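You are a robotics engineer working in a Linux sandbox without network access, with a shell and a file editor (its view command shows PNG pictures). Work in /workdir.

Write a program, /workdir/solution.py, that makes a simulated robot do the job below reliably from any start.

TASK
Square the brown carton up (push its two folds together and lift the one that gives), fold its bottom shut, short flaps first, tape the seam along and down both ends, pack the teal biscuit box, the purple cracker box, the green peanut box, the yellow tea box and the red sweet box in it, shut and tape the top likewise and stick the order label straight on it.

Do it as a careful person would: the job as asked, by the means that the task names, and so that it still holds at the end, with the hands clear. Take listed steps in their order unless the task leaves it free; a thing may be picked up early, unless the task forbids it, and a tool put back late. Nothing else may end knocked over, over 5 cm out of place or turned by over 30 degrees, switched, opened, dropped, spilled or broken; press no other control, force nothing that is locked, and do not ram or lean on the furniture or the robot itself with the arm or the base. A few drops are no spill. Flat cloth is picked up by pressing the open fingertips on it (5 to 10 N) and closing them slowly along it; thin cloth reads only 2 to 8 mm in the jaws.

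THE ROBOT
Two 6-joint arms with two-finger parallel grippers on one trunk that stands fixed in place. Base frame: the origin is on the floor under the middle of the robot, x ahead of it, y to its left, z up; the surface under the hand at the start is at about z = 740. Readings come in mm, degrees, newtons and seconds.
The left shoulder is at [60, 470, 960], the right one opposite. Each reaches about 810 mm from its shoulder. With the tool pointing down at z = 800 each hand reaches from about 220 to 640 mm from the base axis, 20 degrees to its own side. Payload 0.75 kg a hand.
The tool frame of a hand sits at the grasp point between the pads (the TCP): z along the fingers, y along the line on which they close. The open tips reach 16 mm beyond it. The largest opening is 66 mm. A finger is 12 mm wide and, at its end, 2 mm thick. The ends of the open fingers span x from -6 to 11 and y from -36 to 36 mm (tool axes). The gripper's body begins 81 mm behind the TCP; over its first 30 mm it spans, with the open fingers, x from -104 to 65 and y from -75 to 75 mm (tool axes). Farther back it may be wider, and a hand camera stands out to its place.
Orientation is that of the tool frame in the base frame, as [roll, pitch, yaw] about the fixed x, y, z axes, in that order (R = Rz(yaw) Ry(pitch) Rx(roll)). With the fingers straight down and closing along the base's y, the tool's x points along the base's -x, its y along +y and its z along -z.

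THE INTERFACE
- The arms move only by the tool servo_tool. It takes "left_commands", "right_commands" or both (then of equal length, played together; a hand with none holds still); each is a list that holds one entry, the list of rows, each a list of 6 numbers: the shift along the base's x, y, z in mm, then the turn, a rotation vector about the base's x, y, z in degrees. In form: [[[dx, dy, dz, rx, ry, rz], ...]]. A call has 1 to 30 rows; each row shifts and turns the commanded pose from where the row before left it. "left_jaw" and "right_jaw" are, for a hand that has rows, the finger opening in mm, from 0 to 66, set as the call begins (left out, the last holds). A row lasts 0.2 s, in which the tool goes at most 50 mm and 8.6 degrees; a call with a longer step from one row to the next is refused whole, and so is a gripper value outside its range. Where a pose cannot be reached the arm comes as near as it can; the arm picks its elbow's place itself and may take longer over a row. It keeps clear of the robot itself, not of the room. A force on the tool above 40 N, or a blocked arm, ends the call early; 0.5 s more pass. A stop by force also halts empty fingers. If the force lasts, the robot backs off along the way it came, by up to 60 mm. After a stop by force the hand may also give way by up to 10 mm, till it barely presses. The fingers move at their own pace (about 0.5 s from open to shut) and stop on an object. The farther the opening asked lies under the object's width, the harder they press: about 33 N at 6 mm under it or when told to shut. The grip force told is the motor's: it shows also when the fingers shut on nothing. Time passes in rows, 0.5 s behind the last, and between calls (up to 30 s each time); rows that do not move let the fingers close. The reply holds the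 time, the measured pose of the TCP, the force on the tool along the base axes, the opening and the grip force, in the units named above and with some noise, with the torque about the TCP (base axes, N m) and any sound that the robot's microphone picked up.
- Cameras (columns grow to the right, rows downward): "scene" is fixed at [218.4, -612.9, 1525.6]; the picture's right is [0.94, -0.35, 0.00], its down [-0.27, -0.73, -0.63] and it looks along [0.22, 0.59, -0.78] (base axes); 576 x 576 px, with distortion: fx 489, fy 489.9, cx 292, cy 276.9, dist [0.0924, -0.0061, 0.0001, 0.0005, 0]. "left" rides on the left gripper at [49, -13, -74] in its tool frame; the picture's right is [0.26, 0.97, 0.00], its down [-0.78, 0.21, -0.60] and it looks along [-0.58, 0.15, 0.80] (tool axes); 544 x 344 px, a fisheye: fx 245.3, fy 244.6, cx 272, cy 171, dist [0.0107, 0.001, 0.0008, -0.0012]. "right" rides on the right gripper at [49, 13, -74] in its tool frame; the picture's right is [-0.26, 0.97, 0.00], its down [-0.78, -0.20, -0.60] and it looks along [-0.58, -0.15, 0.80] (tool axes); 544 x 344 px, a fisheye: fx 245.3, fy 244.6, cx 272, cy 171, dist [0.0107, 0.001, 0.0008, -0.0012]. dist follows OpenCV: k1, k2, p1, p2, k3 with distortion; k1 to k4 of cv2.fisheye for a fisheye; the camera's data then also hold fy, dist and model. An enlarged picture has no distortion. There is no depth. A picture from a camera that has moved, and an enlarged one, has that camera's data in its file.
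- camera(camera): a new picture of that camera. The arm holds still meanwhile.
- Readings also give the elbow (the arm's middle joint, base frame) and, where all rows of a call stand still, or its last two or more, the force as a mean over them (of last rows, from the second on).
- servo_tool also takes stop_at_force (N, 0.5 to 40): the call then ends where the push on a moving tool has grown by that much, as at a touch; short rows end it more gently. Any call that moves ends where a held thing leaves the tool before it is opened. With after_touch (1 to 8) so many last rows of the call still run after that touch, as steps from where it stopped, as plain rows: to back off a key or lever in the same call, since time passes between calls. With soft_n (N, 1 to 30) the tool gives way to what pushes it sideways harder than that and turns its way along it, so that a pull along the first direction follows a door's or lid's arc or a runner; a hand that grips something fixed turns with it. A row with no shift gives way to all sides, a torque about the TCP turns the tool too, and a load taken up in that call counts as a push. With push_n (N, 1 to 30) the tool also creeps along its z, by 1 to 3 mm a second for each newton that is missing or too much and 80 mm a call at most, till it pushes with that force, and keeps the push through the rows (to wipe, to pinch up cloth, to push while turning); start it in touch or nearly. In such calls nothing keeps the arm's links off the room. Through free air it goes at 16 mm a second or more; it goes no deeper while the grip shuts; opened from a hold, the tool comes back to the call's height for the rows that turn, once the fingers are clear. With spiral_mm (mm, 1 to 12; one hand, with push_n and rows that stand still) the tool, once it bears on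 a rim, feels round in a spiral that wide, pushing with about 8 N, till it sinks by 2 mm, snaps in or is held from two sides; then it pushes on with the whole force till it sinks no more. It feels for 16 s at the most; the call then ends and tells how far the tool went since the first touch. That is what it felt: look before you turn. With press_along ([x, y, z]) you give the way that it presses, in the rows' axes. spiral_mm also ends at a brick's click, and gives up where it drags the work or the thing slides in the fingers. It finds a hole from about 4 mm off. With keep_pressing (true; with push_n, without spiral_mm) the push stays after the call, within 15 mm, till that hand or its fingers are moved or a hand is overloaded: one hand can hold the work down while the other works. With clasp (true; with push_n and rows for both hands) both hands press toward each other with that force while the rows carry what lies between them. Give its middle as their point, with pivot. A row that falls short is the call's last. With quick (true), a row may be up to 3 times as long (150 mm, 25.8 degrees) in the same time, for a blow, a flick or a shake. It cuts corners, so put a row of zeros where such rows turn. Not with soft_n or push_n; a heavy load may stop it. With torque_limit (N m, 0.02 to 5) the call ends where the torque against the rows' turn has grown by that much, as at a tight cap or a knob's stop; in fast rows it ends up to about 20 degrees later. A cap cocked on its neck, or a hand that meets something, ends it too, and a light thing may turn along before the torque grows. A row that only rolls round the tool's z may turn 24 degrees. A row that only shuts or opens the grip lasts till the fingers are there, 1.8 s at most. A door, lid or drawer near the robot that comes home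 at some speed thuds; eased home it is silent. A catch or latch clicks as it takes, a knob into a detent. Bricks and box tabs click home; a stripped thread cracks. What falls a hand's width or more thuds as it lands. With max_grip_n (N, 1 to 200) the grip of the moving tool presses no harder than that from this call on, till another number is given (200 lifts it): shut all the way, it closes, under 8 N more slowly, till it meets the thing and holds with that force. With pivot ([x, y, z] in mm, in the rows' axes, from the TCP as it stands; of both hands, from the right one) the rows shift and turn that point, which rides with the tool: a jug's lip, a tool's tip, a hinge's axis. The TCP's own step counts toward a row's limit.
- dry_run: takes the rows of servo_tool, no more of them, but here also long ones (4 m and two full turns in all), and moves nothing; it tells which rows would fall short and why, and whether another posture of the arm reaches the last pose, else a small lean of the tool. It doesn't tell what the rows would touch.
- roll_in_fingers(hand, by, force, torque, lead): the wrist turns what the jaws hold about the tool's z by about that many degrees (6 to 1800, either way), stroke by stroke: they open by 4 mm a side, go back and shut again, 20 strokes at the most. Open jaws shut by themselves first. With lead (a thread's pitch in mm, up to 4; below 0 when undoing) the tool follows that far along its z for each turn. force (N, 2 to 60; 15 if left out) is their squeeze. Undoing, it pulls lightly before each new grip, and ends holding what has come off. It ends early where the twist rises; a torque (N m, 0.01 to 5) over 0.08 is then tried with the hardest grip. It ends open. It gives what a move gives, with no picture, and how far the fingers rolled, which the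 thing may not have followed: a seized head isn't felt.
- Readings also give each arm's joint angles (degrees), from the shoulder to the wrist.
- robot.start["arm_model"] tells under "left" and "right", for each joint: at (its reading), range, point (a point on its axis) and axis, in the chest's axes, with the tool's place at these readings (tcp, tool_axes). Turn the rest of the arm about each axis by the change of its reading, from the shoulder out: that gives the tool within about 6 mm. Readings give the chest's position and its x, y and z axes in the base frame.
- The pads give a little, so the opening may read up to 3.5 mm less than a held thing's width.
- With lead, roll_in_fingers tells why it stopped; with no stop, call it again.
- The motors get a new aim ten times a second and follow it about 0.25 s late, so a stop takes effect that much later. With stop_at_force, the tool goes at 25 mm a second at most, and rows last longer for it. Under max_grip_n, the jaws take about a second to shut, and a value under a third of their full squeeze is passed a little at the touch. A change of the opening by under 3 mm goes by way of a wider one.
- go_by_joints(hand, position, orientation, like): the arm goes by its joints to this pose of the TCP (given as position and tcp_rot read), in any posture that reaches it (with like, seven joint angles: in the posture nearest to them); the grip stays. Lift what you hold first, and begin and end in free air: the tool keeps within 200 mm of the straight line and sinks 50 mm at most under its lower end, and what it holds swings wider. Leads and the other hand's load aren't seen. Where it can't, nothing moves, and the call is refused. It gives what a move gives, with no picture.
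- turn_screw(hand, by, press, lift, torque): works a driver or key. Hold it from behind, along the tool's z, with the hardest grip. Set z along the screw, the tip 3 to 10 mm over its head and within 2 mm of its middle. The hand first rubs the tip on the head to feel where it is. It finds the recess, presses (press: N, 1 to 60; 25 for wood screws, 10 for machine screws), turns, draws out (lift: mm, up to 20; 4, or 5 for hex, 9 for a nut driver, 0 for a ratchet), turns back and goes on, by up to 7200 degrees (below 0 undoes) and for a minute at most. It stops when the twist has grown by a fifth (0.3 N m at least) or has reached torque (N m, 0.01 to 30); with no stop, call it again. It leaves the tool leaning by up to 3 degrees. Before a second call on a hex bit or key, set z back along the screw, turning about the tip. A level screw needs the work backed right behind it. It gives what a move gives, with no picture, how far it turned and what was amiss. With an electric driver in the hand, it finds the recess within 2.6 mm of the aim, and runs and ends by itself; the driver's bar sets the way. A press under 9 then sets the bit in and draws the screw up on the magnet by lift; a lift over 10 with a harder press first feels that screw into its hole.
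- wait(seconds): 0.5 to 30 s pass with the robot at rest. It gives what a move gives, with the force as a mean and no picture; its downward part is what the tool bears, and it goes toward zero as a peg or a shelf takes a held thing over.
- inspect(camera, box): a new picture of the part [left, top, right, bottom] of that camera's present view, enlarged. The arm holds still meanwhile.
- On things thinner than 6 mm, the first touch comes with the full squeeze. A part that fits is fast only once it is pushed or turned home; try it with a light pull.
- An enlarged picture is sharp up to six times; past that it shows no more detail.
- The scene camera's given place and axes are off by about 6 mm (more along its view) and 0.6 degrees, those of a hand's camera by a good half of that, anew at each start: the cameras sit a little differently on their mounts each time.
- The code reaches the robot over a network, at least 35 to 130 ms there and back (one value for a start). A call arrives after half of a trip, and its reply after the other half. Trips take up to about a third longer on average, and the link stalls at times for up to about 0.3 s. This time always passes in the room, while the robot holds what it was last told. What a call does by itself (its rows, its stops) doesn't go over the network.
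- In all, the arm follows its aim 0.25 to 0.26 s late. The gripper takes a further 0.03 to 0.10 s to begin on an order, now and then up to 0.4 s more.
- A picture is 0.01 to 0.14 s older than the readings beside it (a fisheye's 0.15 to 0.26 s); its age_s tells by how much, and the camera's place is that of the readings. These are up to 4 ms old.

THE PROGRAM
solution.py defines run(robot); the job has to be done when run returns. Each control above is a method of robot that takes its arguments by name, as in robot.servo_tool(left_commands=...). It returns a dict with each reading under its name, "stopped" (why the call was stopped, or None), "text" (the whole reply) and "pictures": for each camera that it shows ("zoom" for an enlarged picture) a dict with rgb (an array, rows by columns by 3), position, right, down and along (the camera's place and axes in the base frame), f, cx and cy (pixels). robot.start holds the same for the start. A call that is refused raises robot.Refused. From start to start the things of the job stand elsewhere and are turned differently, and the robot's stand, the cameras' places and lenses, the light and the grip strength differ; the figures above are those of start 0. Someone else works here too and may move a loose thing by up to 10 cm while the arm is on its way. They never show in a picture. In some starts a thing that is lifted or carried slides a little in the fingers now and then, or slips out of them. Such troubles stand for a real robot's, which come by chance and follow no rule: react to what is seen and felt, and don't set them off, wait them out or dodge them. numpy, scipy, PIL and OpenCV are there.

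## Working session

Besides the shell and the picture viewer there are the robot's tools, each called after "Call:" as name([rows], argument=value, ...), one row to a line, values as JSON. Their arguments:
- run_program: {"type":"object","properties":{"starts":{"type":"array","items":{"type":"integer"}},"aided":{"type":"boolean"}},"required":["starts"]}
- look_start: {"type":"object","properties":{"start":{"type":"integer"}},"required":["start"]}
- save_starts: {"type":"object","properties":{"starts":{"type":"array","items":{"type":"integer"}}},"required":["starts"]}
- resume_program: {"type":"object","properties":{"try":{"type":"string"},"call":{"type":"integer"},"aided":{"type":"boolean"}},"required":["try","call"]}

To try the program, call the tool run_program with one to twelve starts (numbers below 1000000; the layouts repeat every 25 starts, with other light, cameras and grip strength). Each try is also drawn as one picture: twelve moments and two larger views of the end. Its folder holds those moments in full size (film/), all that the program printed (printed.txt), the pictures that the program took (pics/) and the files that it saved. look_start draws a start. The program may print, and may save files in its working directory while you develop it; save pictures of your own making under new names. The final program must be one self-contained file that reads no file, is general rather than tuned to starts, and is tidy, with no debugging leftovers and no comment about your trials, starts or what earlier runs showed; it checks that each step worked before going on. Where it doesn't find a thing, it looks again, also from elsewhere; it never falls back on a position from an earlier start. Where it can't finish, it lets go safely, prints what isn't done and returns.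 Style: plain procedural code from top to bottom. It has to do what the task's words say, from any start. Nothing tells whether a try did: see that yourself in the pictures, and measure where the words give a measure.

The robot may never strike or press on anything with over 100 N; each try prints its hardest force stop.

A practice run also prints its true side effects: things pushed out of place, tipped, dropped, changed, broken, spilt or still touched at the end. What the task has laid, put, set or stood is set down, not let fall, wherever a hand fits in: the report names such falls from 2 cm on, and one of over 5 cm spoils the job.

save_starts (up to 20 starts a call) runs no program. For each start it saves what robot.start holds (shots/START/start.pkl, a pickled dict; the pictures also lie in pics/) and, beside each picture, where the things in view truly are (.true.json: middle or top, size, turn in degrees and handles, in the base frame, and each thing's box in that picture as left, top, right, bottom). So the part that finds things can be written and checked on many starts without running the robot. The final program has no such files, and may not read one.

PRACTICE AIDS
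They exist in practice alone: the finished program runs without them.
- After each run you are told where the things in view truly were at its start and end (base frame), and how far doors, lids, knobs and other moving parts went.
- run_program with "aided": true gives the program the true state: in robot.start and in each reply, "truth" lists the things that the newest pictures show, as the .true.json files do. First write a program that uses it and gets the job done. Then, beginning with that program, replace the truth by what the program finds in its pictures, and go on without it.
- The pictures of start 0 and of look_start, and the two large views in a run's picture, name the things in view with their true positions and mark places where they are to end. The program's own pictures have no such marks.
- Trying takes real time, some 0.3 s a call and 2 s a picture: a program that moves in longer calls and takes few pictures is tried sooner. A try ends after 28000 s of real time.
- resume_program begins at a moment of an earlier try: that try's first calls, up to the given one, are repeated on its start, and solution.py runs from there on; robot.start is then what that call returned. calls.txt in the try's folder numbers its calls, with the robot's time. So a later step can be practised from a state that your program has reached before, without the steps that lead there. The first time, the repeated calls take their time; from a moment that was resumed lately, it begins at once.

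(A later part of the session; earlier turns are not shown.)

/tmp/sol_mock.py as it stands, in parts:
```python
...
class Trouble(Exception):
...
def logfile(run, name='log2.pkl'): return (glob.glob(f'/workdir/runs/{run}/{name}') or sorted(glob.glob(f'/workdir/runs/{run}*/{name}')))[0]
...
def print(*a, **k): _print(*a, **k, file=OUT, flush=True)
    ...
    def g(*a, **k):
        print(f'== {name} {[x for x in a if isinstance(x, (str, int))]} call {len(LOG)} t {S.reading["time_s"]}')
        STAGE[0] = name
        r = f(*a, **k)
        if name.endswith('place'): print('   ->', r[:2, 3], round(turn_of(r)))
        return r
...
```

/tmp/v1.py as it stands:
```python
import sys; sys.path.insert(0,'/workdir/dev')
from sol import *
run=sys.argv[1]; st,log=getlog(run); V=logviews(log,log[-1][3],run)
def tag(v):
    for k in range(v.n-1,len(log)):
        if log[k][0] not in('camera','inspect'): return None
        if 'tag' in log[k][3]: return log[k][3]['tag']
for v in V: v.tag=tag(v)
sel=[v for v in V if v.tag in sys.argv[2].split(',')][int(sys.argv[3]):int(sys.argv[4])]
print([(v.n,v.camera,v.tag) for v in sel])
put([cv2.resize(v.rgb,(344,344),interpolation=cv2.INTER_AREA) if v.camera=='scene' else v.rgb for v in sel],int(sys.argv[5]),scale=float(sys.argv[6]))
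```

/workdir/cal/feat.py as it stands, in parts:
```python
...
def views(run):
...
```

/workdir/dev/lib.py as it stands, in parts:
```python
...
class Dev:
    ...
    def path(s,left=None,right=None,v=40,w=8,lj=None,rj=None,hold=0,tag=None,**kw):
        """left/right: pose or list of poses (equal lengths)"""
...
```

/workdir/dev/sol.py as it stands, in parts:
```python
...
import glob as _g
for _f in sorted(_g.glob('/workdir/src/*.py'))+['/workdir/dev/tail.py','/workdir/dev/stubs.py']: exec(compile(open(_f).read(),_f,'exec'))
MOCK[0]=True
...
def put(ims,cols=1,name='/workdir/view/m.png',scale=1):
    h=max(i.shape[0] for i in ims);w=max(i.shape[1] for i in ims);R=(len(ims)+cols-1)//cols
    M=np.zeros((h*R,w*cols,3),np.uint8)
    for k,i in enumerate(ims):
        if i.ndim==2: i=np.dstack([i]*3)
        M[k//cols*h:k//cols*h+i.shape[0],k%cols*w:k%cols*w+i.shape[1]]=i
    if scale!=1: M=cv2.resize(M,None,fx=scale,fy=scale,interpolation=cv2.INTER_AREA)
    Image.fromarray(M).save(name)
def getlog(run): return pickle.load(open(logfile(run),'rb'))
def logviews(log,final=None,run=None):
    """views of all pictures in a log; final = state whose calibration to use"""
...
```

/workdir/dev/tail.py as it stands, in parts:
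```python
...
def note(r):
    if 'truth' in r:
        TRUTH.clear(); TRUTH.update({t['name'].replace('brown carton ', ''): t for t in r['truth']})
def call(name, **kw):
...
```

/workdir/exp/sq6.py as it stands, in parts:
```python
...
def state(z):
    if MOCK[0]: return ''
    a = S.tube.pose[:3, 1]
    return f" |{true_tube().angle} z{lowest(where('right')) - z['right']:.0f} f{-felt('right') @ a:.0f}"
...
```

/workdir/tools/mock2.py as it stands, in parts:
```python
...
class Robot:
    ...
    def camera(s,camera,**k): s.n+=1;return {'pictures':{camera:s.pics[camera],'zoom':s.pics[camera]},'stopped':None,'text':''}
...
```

View /workdir/view/m.png

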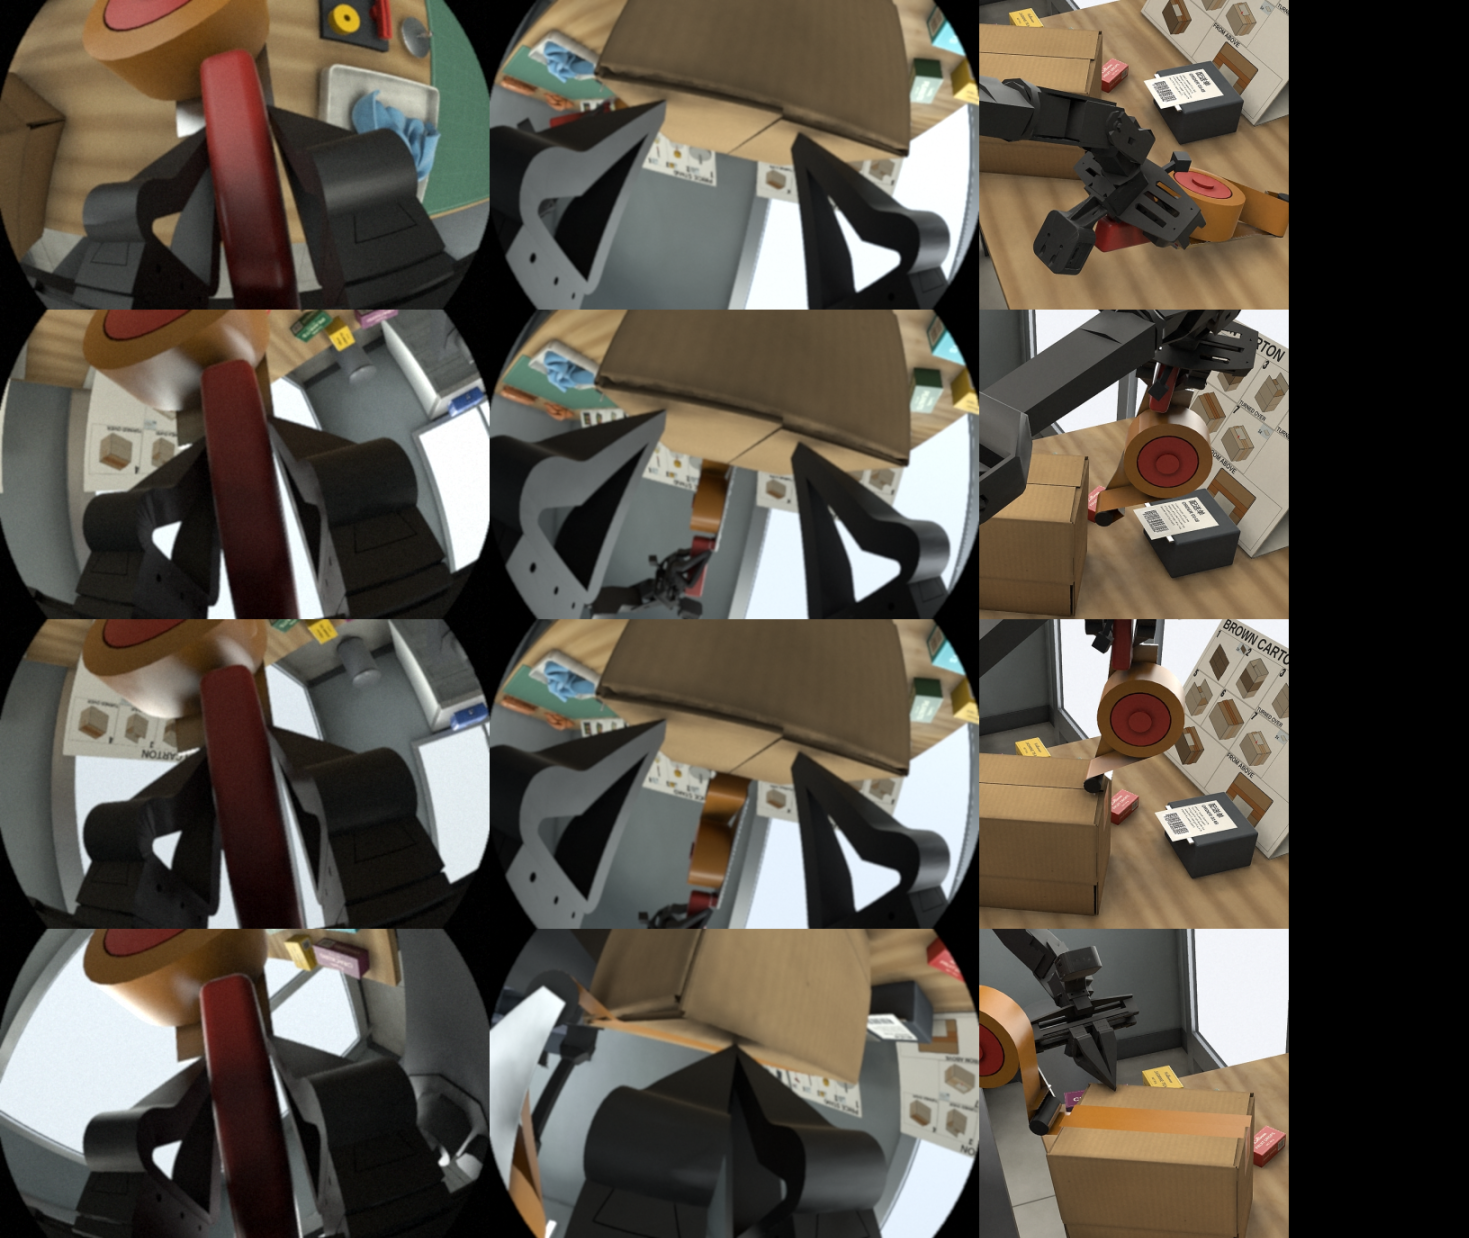

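```bash
cd /workdir; for s in 2 15 24; do echo "## $s"; head -n 1 runs/078_start$s/marks.txt; grep "tool in gun\|first half\|second half\|last end\|first end" runs/078_start$s/marks.txt | sed 's/|L[^|]*|/|/' | cut -c1-130 | head -n 8; done; for r in 077_start24 077_start6 077_start1 077_start2 078_start6 078_start3 078_start9 078_start11; do echo $r $(head -n 1 runs/$r/marks.txt); done;  grep -h "^\[.*\] \[" runs/067_start24/marks.txt runs/067_start2/marks.txt| head -n 3
```

```text
## 2
[-1.1 -0.2 -0.2  4.3 -1.5 -1. ] [ 0.3  0.3 -0.5 -2.   0.1 -1.5] [-1.4  2.2  0.6 -0.2  0.3 -0. ] [ 0.6  0.8 -3.2 -0.   0.3 -0. ] [ 7.2 -0.4  2.2  0.3 -0.4  0.4]
  tool in gun [-47.1 -20.8  -6.5] beta 51 {'yaw': 2.0, 'tilt': 18}
  tool in gun [-49.9 -12.4  -5. ] beta 51 {'yaw': 143.0, 'tilt': 91}
[174] first end |R [-161  -19  357] e[21 -6  4] r3 F[  3  13 -11] w23 >>heard: rip
  tool in gun [-51.5 -13.   -6.1] beta 51 {'yaw': -36.0, 'tilt': 90}
[182] first half |R [-87 -13 380] e[-4  1  0] r1 F[ -5 -11   7] w22 >>heard: rip, rip
[186] second half |R [ 63 -14 380] e[-2  0  0] r1 F[ -1 -11   5] w22 >>heard: rip, rip, rip
  tool in gun [-48.3 -14.9  -8.7] beta 51 {'yaw': -31.0, 'tilt': 91}
[195] last end |R [240 -23 272] e[-17  -6   4] r3 F[8 0 1] w24 >>heard: rip
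## 15
[ 0.2  0.4  0.6 -0.9  1.5 -2.2] [ 0.   0.2  0.5  1.   0.8 -5.1] [-2.3 -0.5  0.9 -0.1 -0.3  0. ] [ 1.  -0.2  1.4  0.1  0.2 -0. ] [-0.9  6.8 -2.8 -0.1  0.3  0.3]
  tool in gun [-47.3 -14.2  -9. ] beta 53 {'yaw': 0.0, 'tilt': 21}
  tool in gun [-45.4 -22.2  -3.1] beta 54 {'yaw': 131.0, 'tilt': 92}
[179] first end |R [-162  -19  354] e[20 -8  5] r3 F[  7  14 -12] w22 >>heard: rip
  tool in gun [-47.7 -23.8  -3.2] beta 54 {'yaw': -25.0, 'tilt': 90}
[187] first half |R [-116    0  367] e[-33  10  -9] r5 F[-18 -14   4] w23
[191] second half |R [ 60 -11 379] e[-5  0  3] r0 F[ -4 -10   8] w22 >>heard: rip, snap, rip
  tool in gun [-57.7 -22.8  -0.6] beta 53 {'yaw': -33.0, 'tilt': 90}
[202] last end |R [219 -15 289] e[-46  -7  16] r7 F[ 3  0 12] w23 >>heard: rip
## 24
[-0.1  0.2 -0.  -0.8 -2.4  2.2] [ 0.2 -0.3 -0.1 -0.7 -1.7 -0.9] [ 1.2  0.4  0.6  0.1  0.1 -0. ] [ 3.5 -1.2 -4.6  0.   0.1  0. ] [ 0.4 -2.3  0.6 -0.2 -0.1 -0. ]
  tool in gun [-49.4 -20.   -6.4] beta 50 {'yaw': 9.0, 'tilt': 29}
  tool in gun [-59.5 -11.1 -12. ] beta 48 {'yaw': 156.0, 'tilt': 89}
[215] first end |R [-163  -26  368] e[21 -5  5] r3 F[  2  14 -10] w23 >>heard: rip
  tool in gun [-60.8 -10.7 -11.8] beta 48 {'yaw': 59.0, 'tilt': 91}
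[223] first half |R [-86 -18 389] e[-3  3 -1] r1 F[ -4 -12   7] w22 >>heard: rip
[227] second half |R [ 64 -19 388] e[-2  2 -1] r0 F[ 0 -6  4] w22 >>heard: rip, rip, rip, rip
  tool in gun [-52.7 -11.6 -13.4] beta 48 {'yaw': -30.0, 'tilt': 92}
[238] last end |R [242 -28 273] e[-19  -5   2] r3 F[8 0 1] w23 >>heard: rip
077_start24 [-0.2 0.2 -0. -0.8 -2.4 2.1] [ 0.2 -0.4 0.1 -0.7 -1.7 -0.8] [ 0.9 0.1 0.3 0.2 0.1 -0. ] [ 3.6 -0.6 -4.4 0.1 0.2 0. ] [ 0.1 -3.1 0.6 -0.2 -0.1 -0.1]
077_start6 [ 0.9 0.2 0. -2.9 0.5 0.6] [-0.5 0.1 0.3 1.9 -0.5 -4.3] [-1.5 -2.5 0.1 -0.2 -0. 0. ] [ 3.8 -2.8 -4.2 -0.1 0.3 0. ] [-1.8 -1.7 3.6 0.1 0.3 -0.2]
077_start1 [ 1.4 0.1 -0.3 -0.8 -1.9 2.2] [ 0.6 -0. 0.1 -4.2 2.2 0. ] [ 1.1 -1.8 -3.3 0.1 -0.1 -0. ] [ 0.9 -1.3 -0.9 0.2 0. 0. ] [ 0.3 -5.1 -0.4 -0.1 0. -0.5]
077_start2 [-1.1 0.1 -0.5 4.3 -1.5 -1.2] [ 0.3 0.2 -0.4 -2.1 0.1 -1.5] [-0.4 1.4 1.1 -0.3 0.1 -0. ] [ 0.7 0.7 -2.8 -0. 0.2 -0. ] [ 8.1 -0.3 2.2 0.4 -0.4 0.3]
078_start6 [ 0.9 0.4 -0. -3. 0.5 0.7] [-0.5 -0. 0.4 1.8 -0.5 -4.2] [-1.4 -1.5 -1.3 -0. 0. 0. ] [ 4.5 -1.9 -3.7 -0.1 0.2 -0. ] [-2.5 -2. 3.1 0.1 0.3 -0.1]
078_start3 [-0.2 -0.4 0.3 0.8 -0.4 1.9] [ 0.5 -0.1 -0.2 -1.4 0.3 -0.8] [ 5.3 1.9 -6.7 -0. -0.1 -0.1] [ 2.4 1.9 0.6 -0. -0. -0. ] [-0.5 -1.6 4.5 0.3 -0.4 -0. ]
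078_start9 [ 1.2 0.5 -0.1 -2.9 -3. -3.3] [ 0.4 0.5 -0.5 -1.8 -0.1 2.5] [ 1.3 -0.9 1. -0.1 -0.3 0. ] [ 1. -2.1 0. 0.2 0.3 0.1] [ 4.8 2.6 -4.8 0. 0.4 -0.5]
078_start11 [-1.8 0.1 -0.2 5.9 -1.4 -0.6] [-1. 0. -0.3 2.6 -0.3 0.8] [ 3.6 2.3 0.1 -0.4 0.3 -0. ] [ 2.1 1.6 -1.9 -0. 0. -0. ] [ 1. -2.8 0.6 -0.3 -0.1 0.2]
[-0.1  0.3 -0.  -0.8 -2.4  2.3] [ 0.2 -0.3 -0.  -0.7 -1.7 -0.9] [ 1.   0.1  0.4  0.1  0.1 -0. ] [ 3.7 -0.9 -4.7  0.   0.2  0. ] [ 0.5 -1.8  0.1 -0.2 -0.1 -0. ]
[-1.1  0.2 -0.5  4.3 -1.5 -1.3] [ 0.3  0.3 -0.4 -2.   0.1 -1.5] [-0.4  1.2  0.7 -0.4  0.1  0. ] [ 1.3  1.1 -2.7  0.   0.2 -0. ] [ 8.5  0.1  1.8  0.3 -0.4  0.3]
```

```bash
cd /workdir; python3 /tmp/v1.py 078_start2 "held gun" 0 12 3 0.8
```

```text
[(161, 'right', 'held gun'), (162, 'left', 'held gun'), (163, 'scene', 'held gun'), (167, 'right', 'held gun'), (168, 'left', 'held gun'), (169, 'scene', 'held gun'), (176, 'right', 'held gun'), (177, 'left', 'held gun'), (178, 'scene', 'held gun'), (189, 'right', 'held gun'), (190, 'left', 'held gun'), (191, 'scene', 'held gun')]
```

View /workdir/view/m.png

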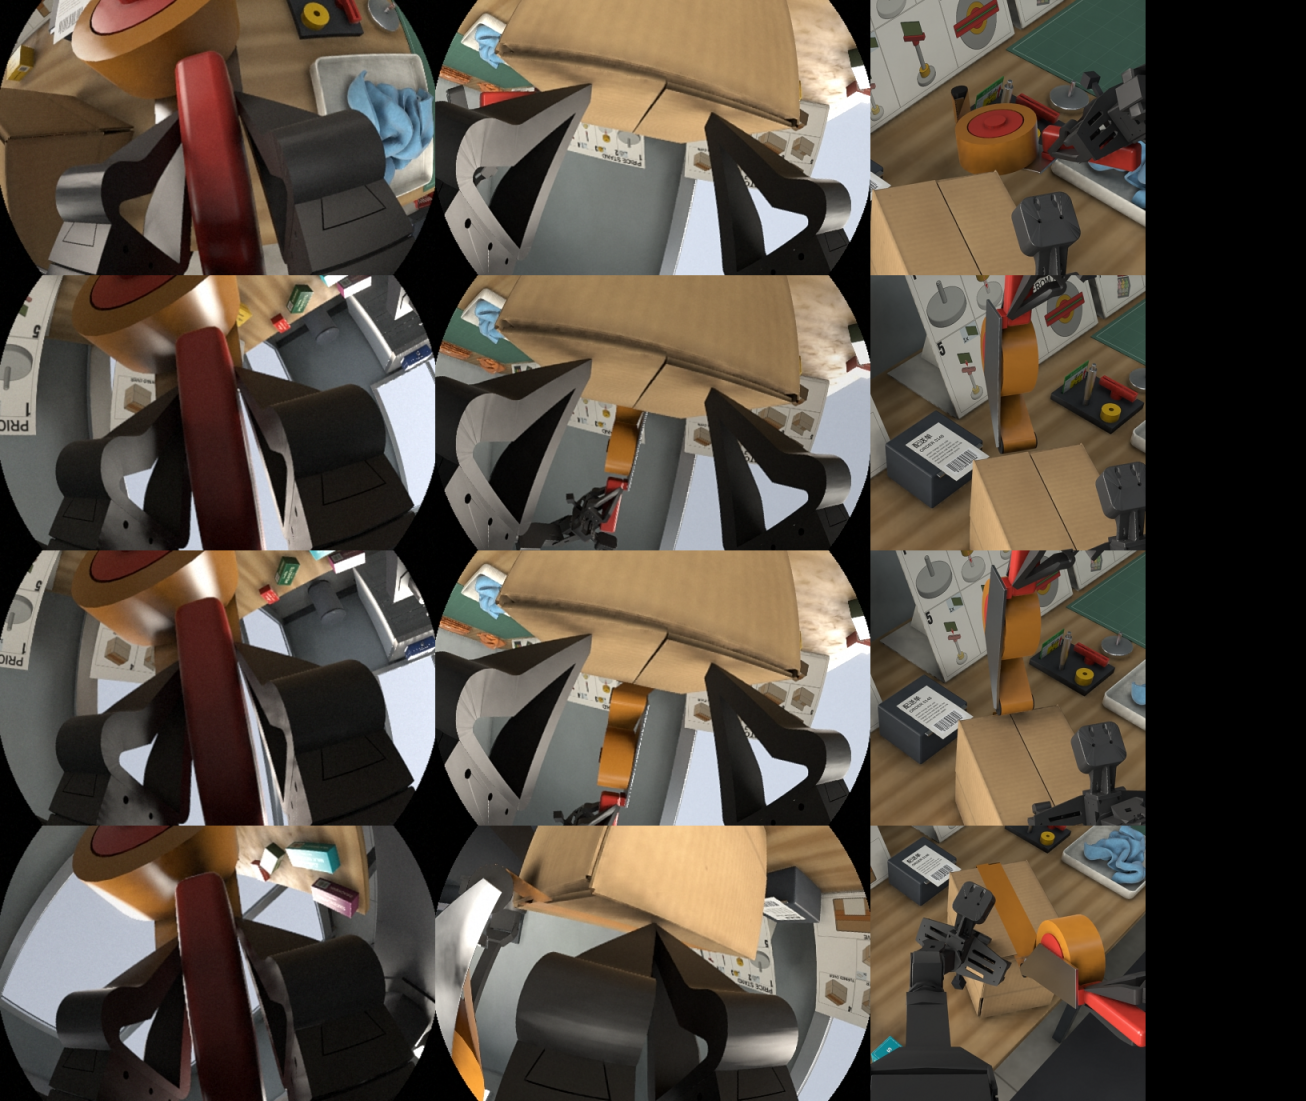

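```bash
cd /workdir
cat > dev/data.py <<'E'
from sol import *
RUNS=['077_start1','077_start2','077_start6','077_start24']+[f'078_start{n}' for n in (2,3,6,9,11,15,24)]
def groups(run):
    """(start, log, views, groups): a group is a run of pictures that ends at a tag"""
    st,log=getlog(run); V=logviews(log,log[-1][3],run); G=[]; cur=[]
    for v in V:
        if cur and v.n!=cur[-1].n+1: cur=[]
        cur.append(v)
        if 'tag' in v.state:
            t={}
            for w in cur: t.update({x['name'].replace('brown carton ',''):x for x in w.truth or []})
            G.append(SimpleNamespace(tag=v.state['tag'],views=cur,state=v.state,truth=t,n=v.n,run=run)); cur=[]
    return st,log,V,G
def small(v,h=344): return cv2.resize(v.rgb,(h,h),interpolation=cv2.INTER_AREA) if v.camera=='scene' else v.rgb
E
cat > /tmp/conv.py <<'E'
import sys; sys.path.insert(0,'/workdir/dev')
from sol import *
for run in ['077_start1','077_start2','077_start6','077_start24']:
    st,log=getlog(run); scene=None
    for k,(name,kw,r,s) in enumerate(log):
        for p in r.get('pictures',{}).values(): p.pop('rgb',None)
        if 'scene' in s:
            if scene is None or not np.array_equal(scene.pose,s['scene'].pose): scene=s['scene']
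            s['scene']=scene
    pickle.dump((st,log),open(logfile(run),'wb'))
E
timeout 500 python3 /tmp/conv.py; ls -la runs/077*/log2.pkl; cat > /tmp/v2.py <<'E'
import sys; sys.path.insert(0,'/workdir/dev')
from data import *
ims=[]
for run,pick in (('078_start24',(0,3,9,11,13,18,25)),('078_start2',(1,7,9,12)),('078_start15',(2,8,10)),('078_start11',(1,2))):
    st,log,V,G=groups(run); C=[g for g in G if g.tag=='carton']; print(run,len(C),[(g.n,''.join(v.camera[0] for v in g.views)) for g in C])
    for k in pick:
        if k<len(C): ims.append(small(C[k].views[-1],400))
put(ims,4)
E
python3 /tmp/v2.py
```

```text
-rw-r--r-- 1 agent agent  7808461 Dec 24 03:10 runs/077_start1/log2.pkl
-rw-r--r-- 1 agent agent  5411107 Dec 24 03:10 runs/077_start2/log2.pkl
-rw-r--r-- 1 agent agent  8920324 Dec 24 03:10 runs/077_start24/log2.pkl
-rw-r--r-- 1 agent agent 10345361 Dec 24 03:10 runs/077_start6/log2.pkl
078_start24 40 [(123, 'rs'), (136, 'rs'), (138, 'rs'), (149, 'rs'), (151, 'rs'), (162, 'rs'), (164, 'rs'), (166, 'rs'), (168, 'rs'), (170, 'rs'), (172, 'rs'), (180, 's'), (188, 'rs'), (206, 'ls'), (255, 'rs'), (265, 'rs'), (267, 'rs'), (283, 'rs'), (294, 'rs'), (347, 'lrs'), (368, 'rs'), (412, 'rs'), (442, 'rs'), (454, 'rs'), (471, 'rs'), (473, 'rs'), (483, 'rs'), (485, 'rs'), (495, 'rs'), (497, 'rs'), (499, 'rs'), (501, 'rs'), (503, 'rs'), (505, 'rs'), (515, 's'), (523, 'rs'), (542, 'ls'), (593, 'rs'), (607, 'rs'), (640, 'ls')]
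078_start2 21 [(89, 's'), (90, 's'), (91, 's'), (103, 'rs'), (105, 'rs'), (118, 'rs'), (120, 'rs'), (122, 'rs'), (124, 'rs'), (126, 'rs'), (128, 'rs'), (136, 's'), (145, 'rs'), (165, 'ls'), (209, 's'), (218, 's'), (219, 's'), (239, 's'), (248, 's'), (266, 's'), (288, 's')]
078_start15 17 [(89, 'rs'), (91, 'rs'), (93, 'rs'), (106, 'rs'), (108, 'rs'), (121, 'rs'), (123, 'rs'), (125, 'rs'), (127, 'rs'), (129, 'rs'), (131, 'rs'), (140, 's'), (147, 'rs'), (169, 'ls'), (219, 'rs'), (229, 'rs'), (231, 'rs')]
078_start11 3 [(86, 's'), (87, 's'), (88, 's')]
```

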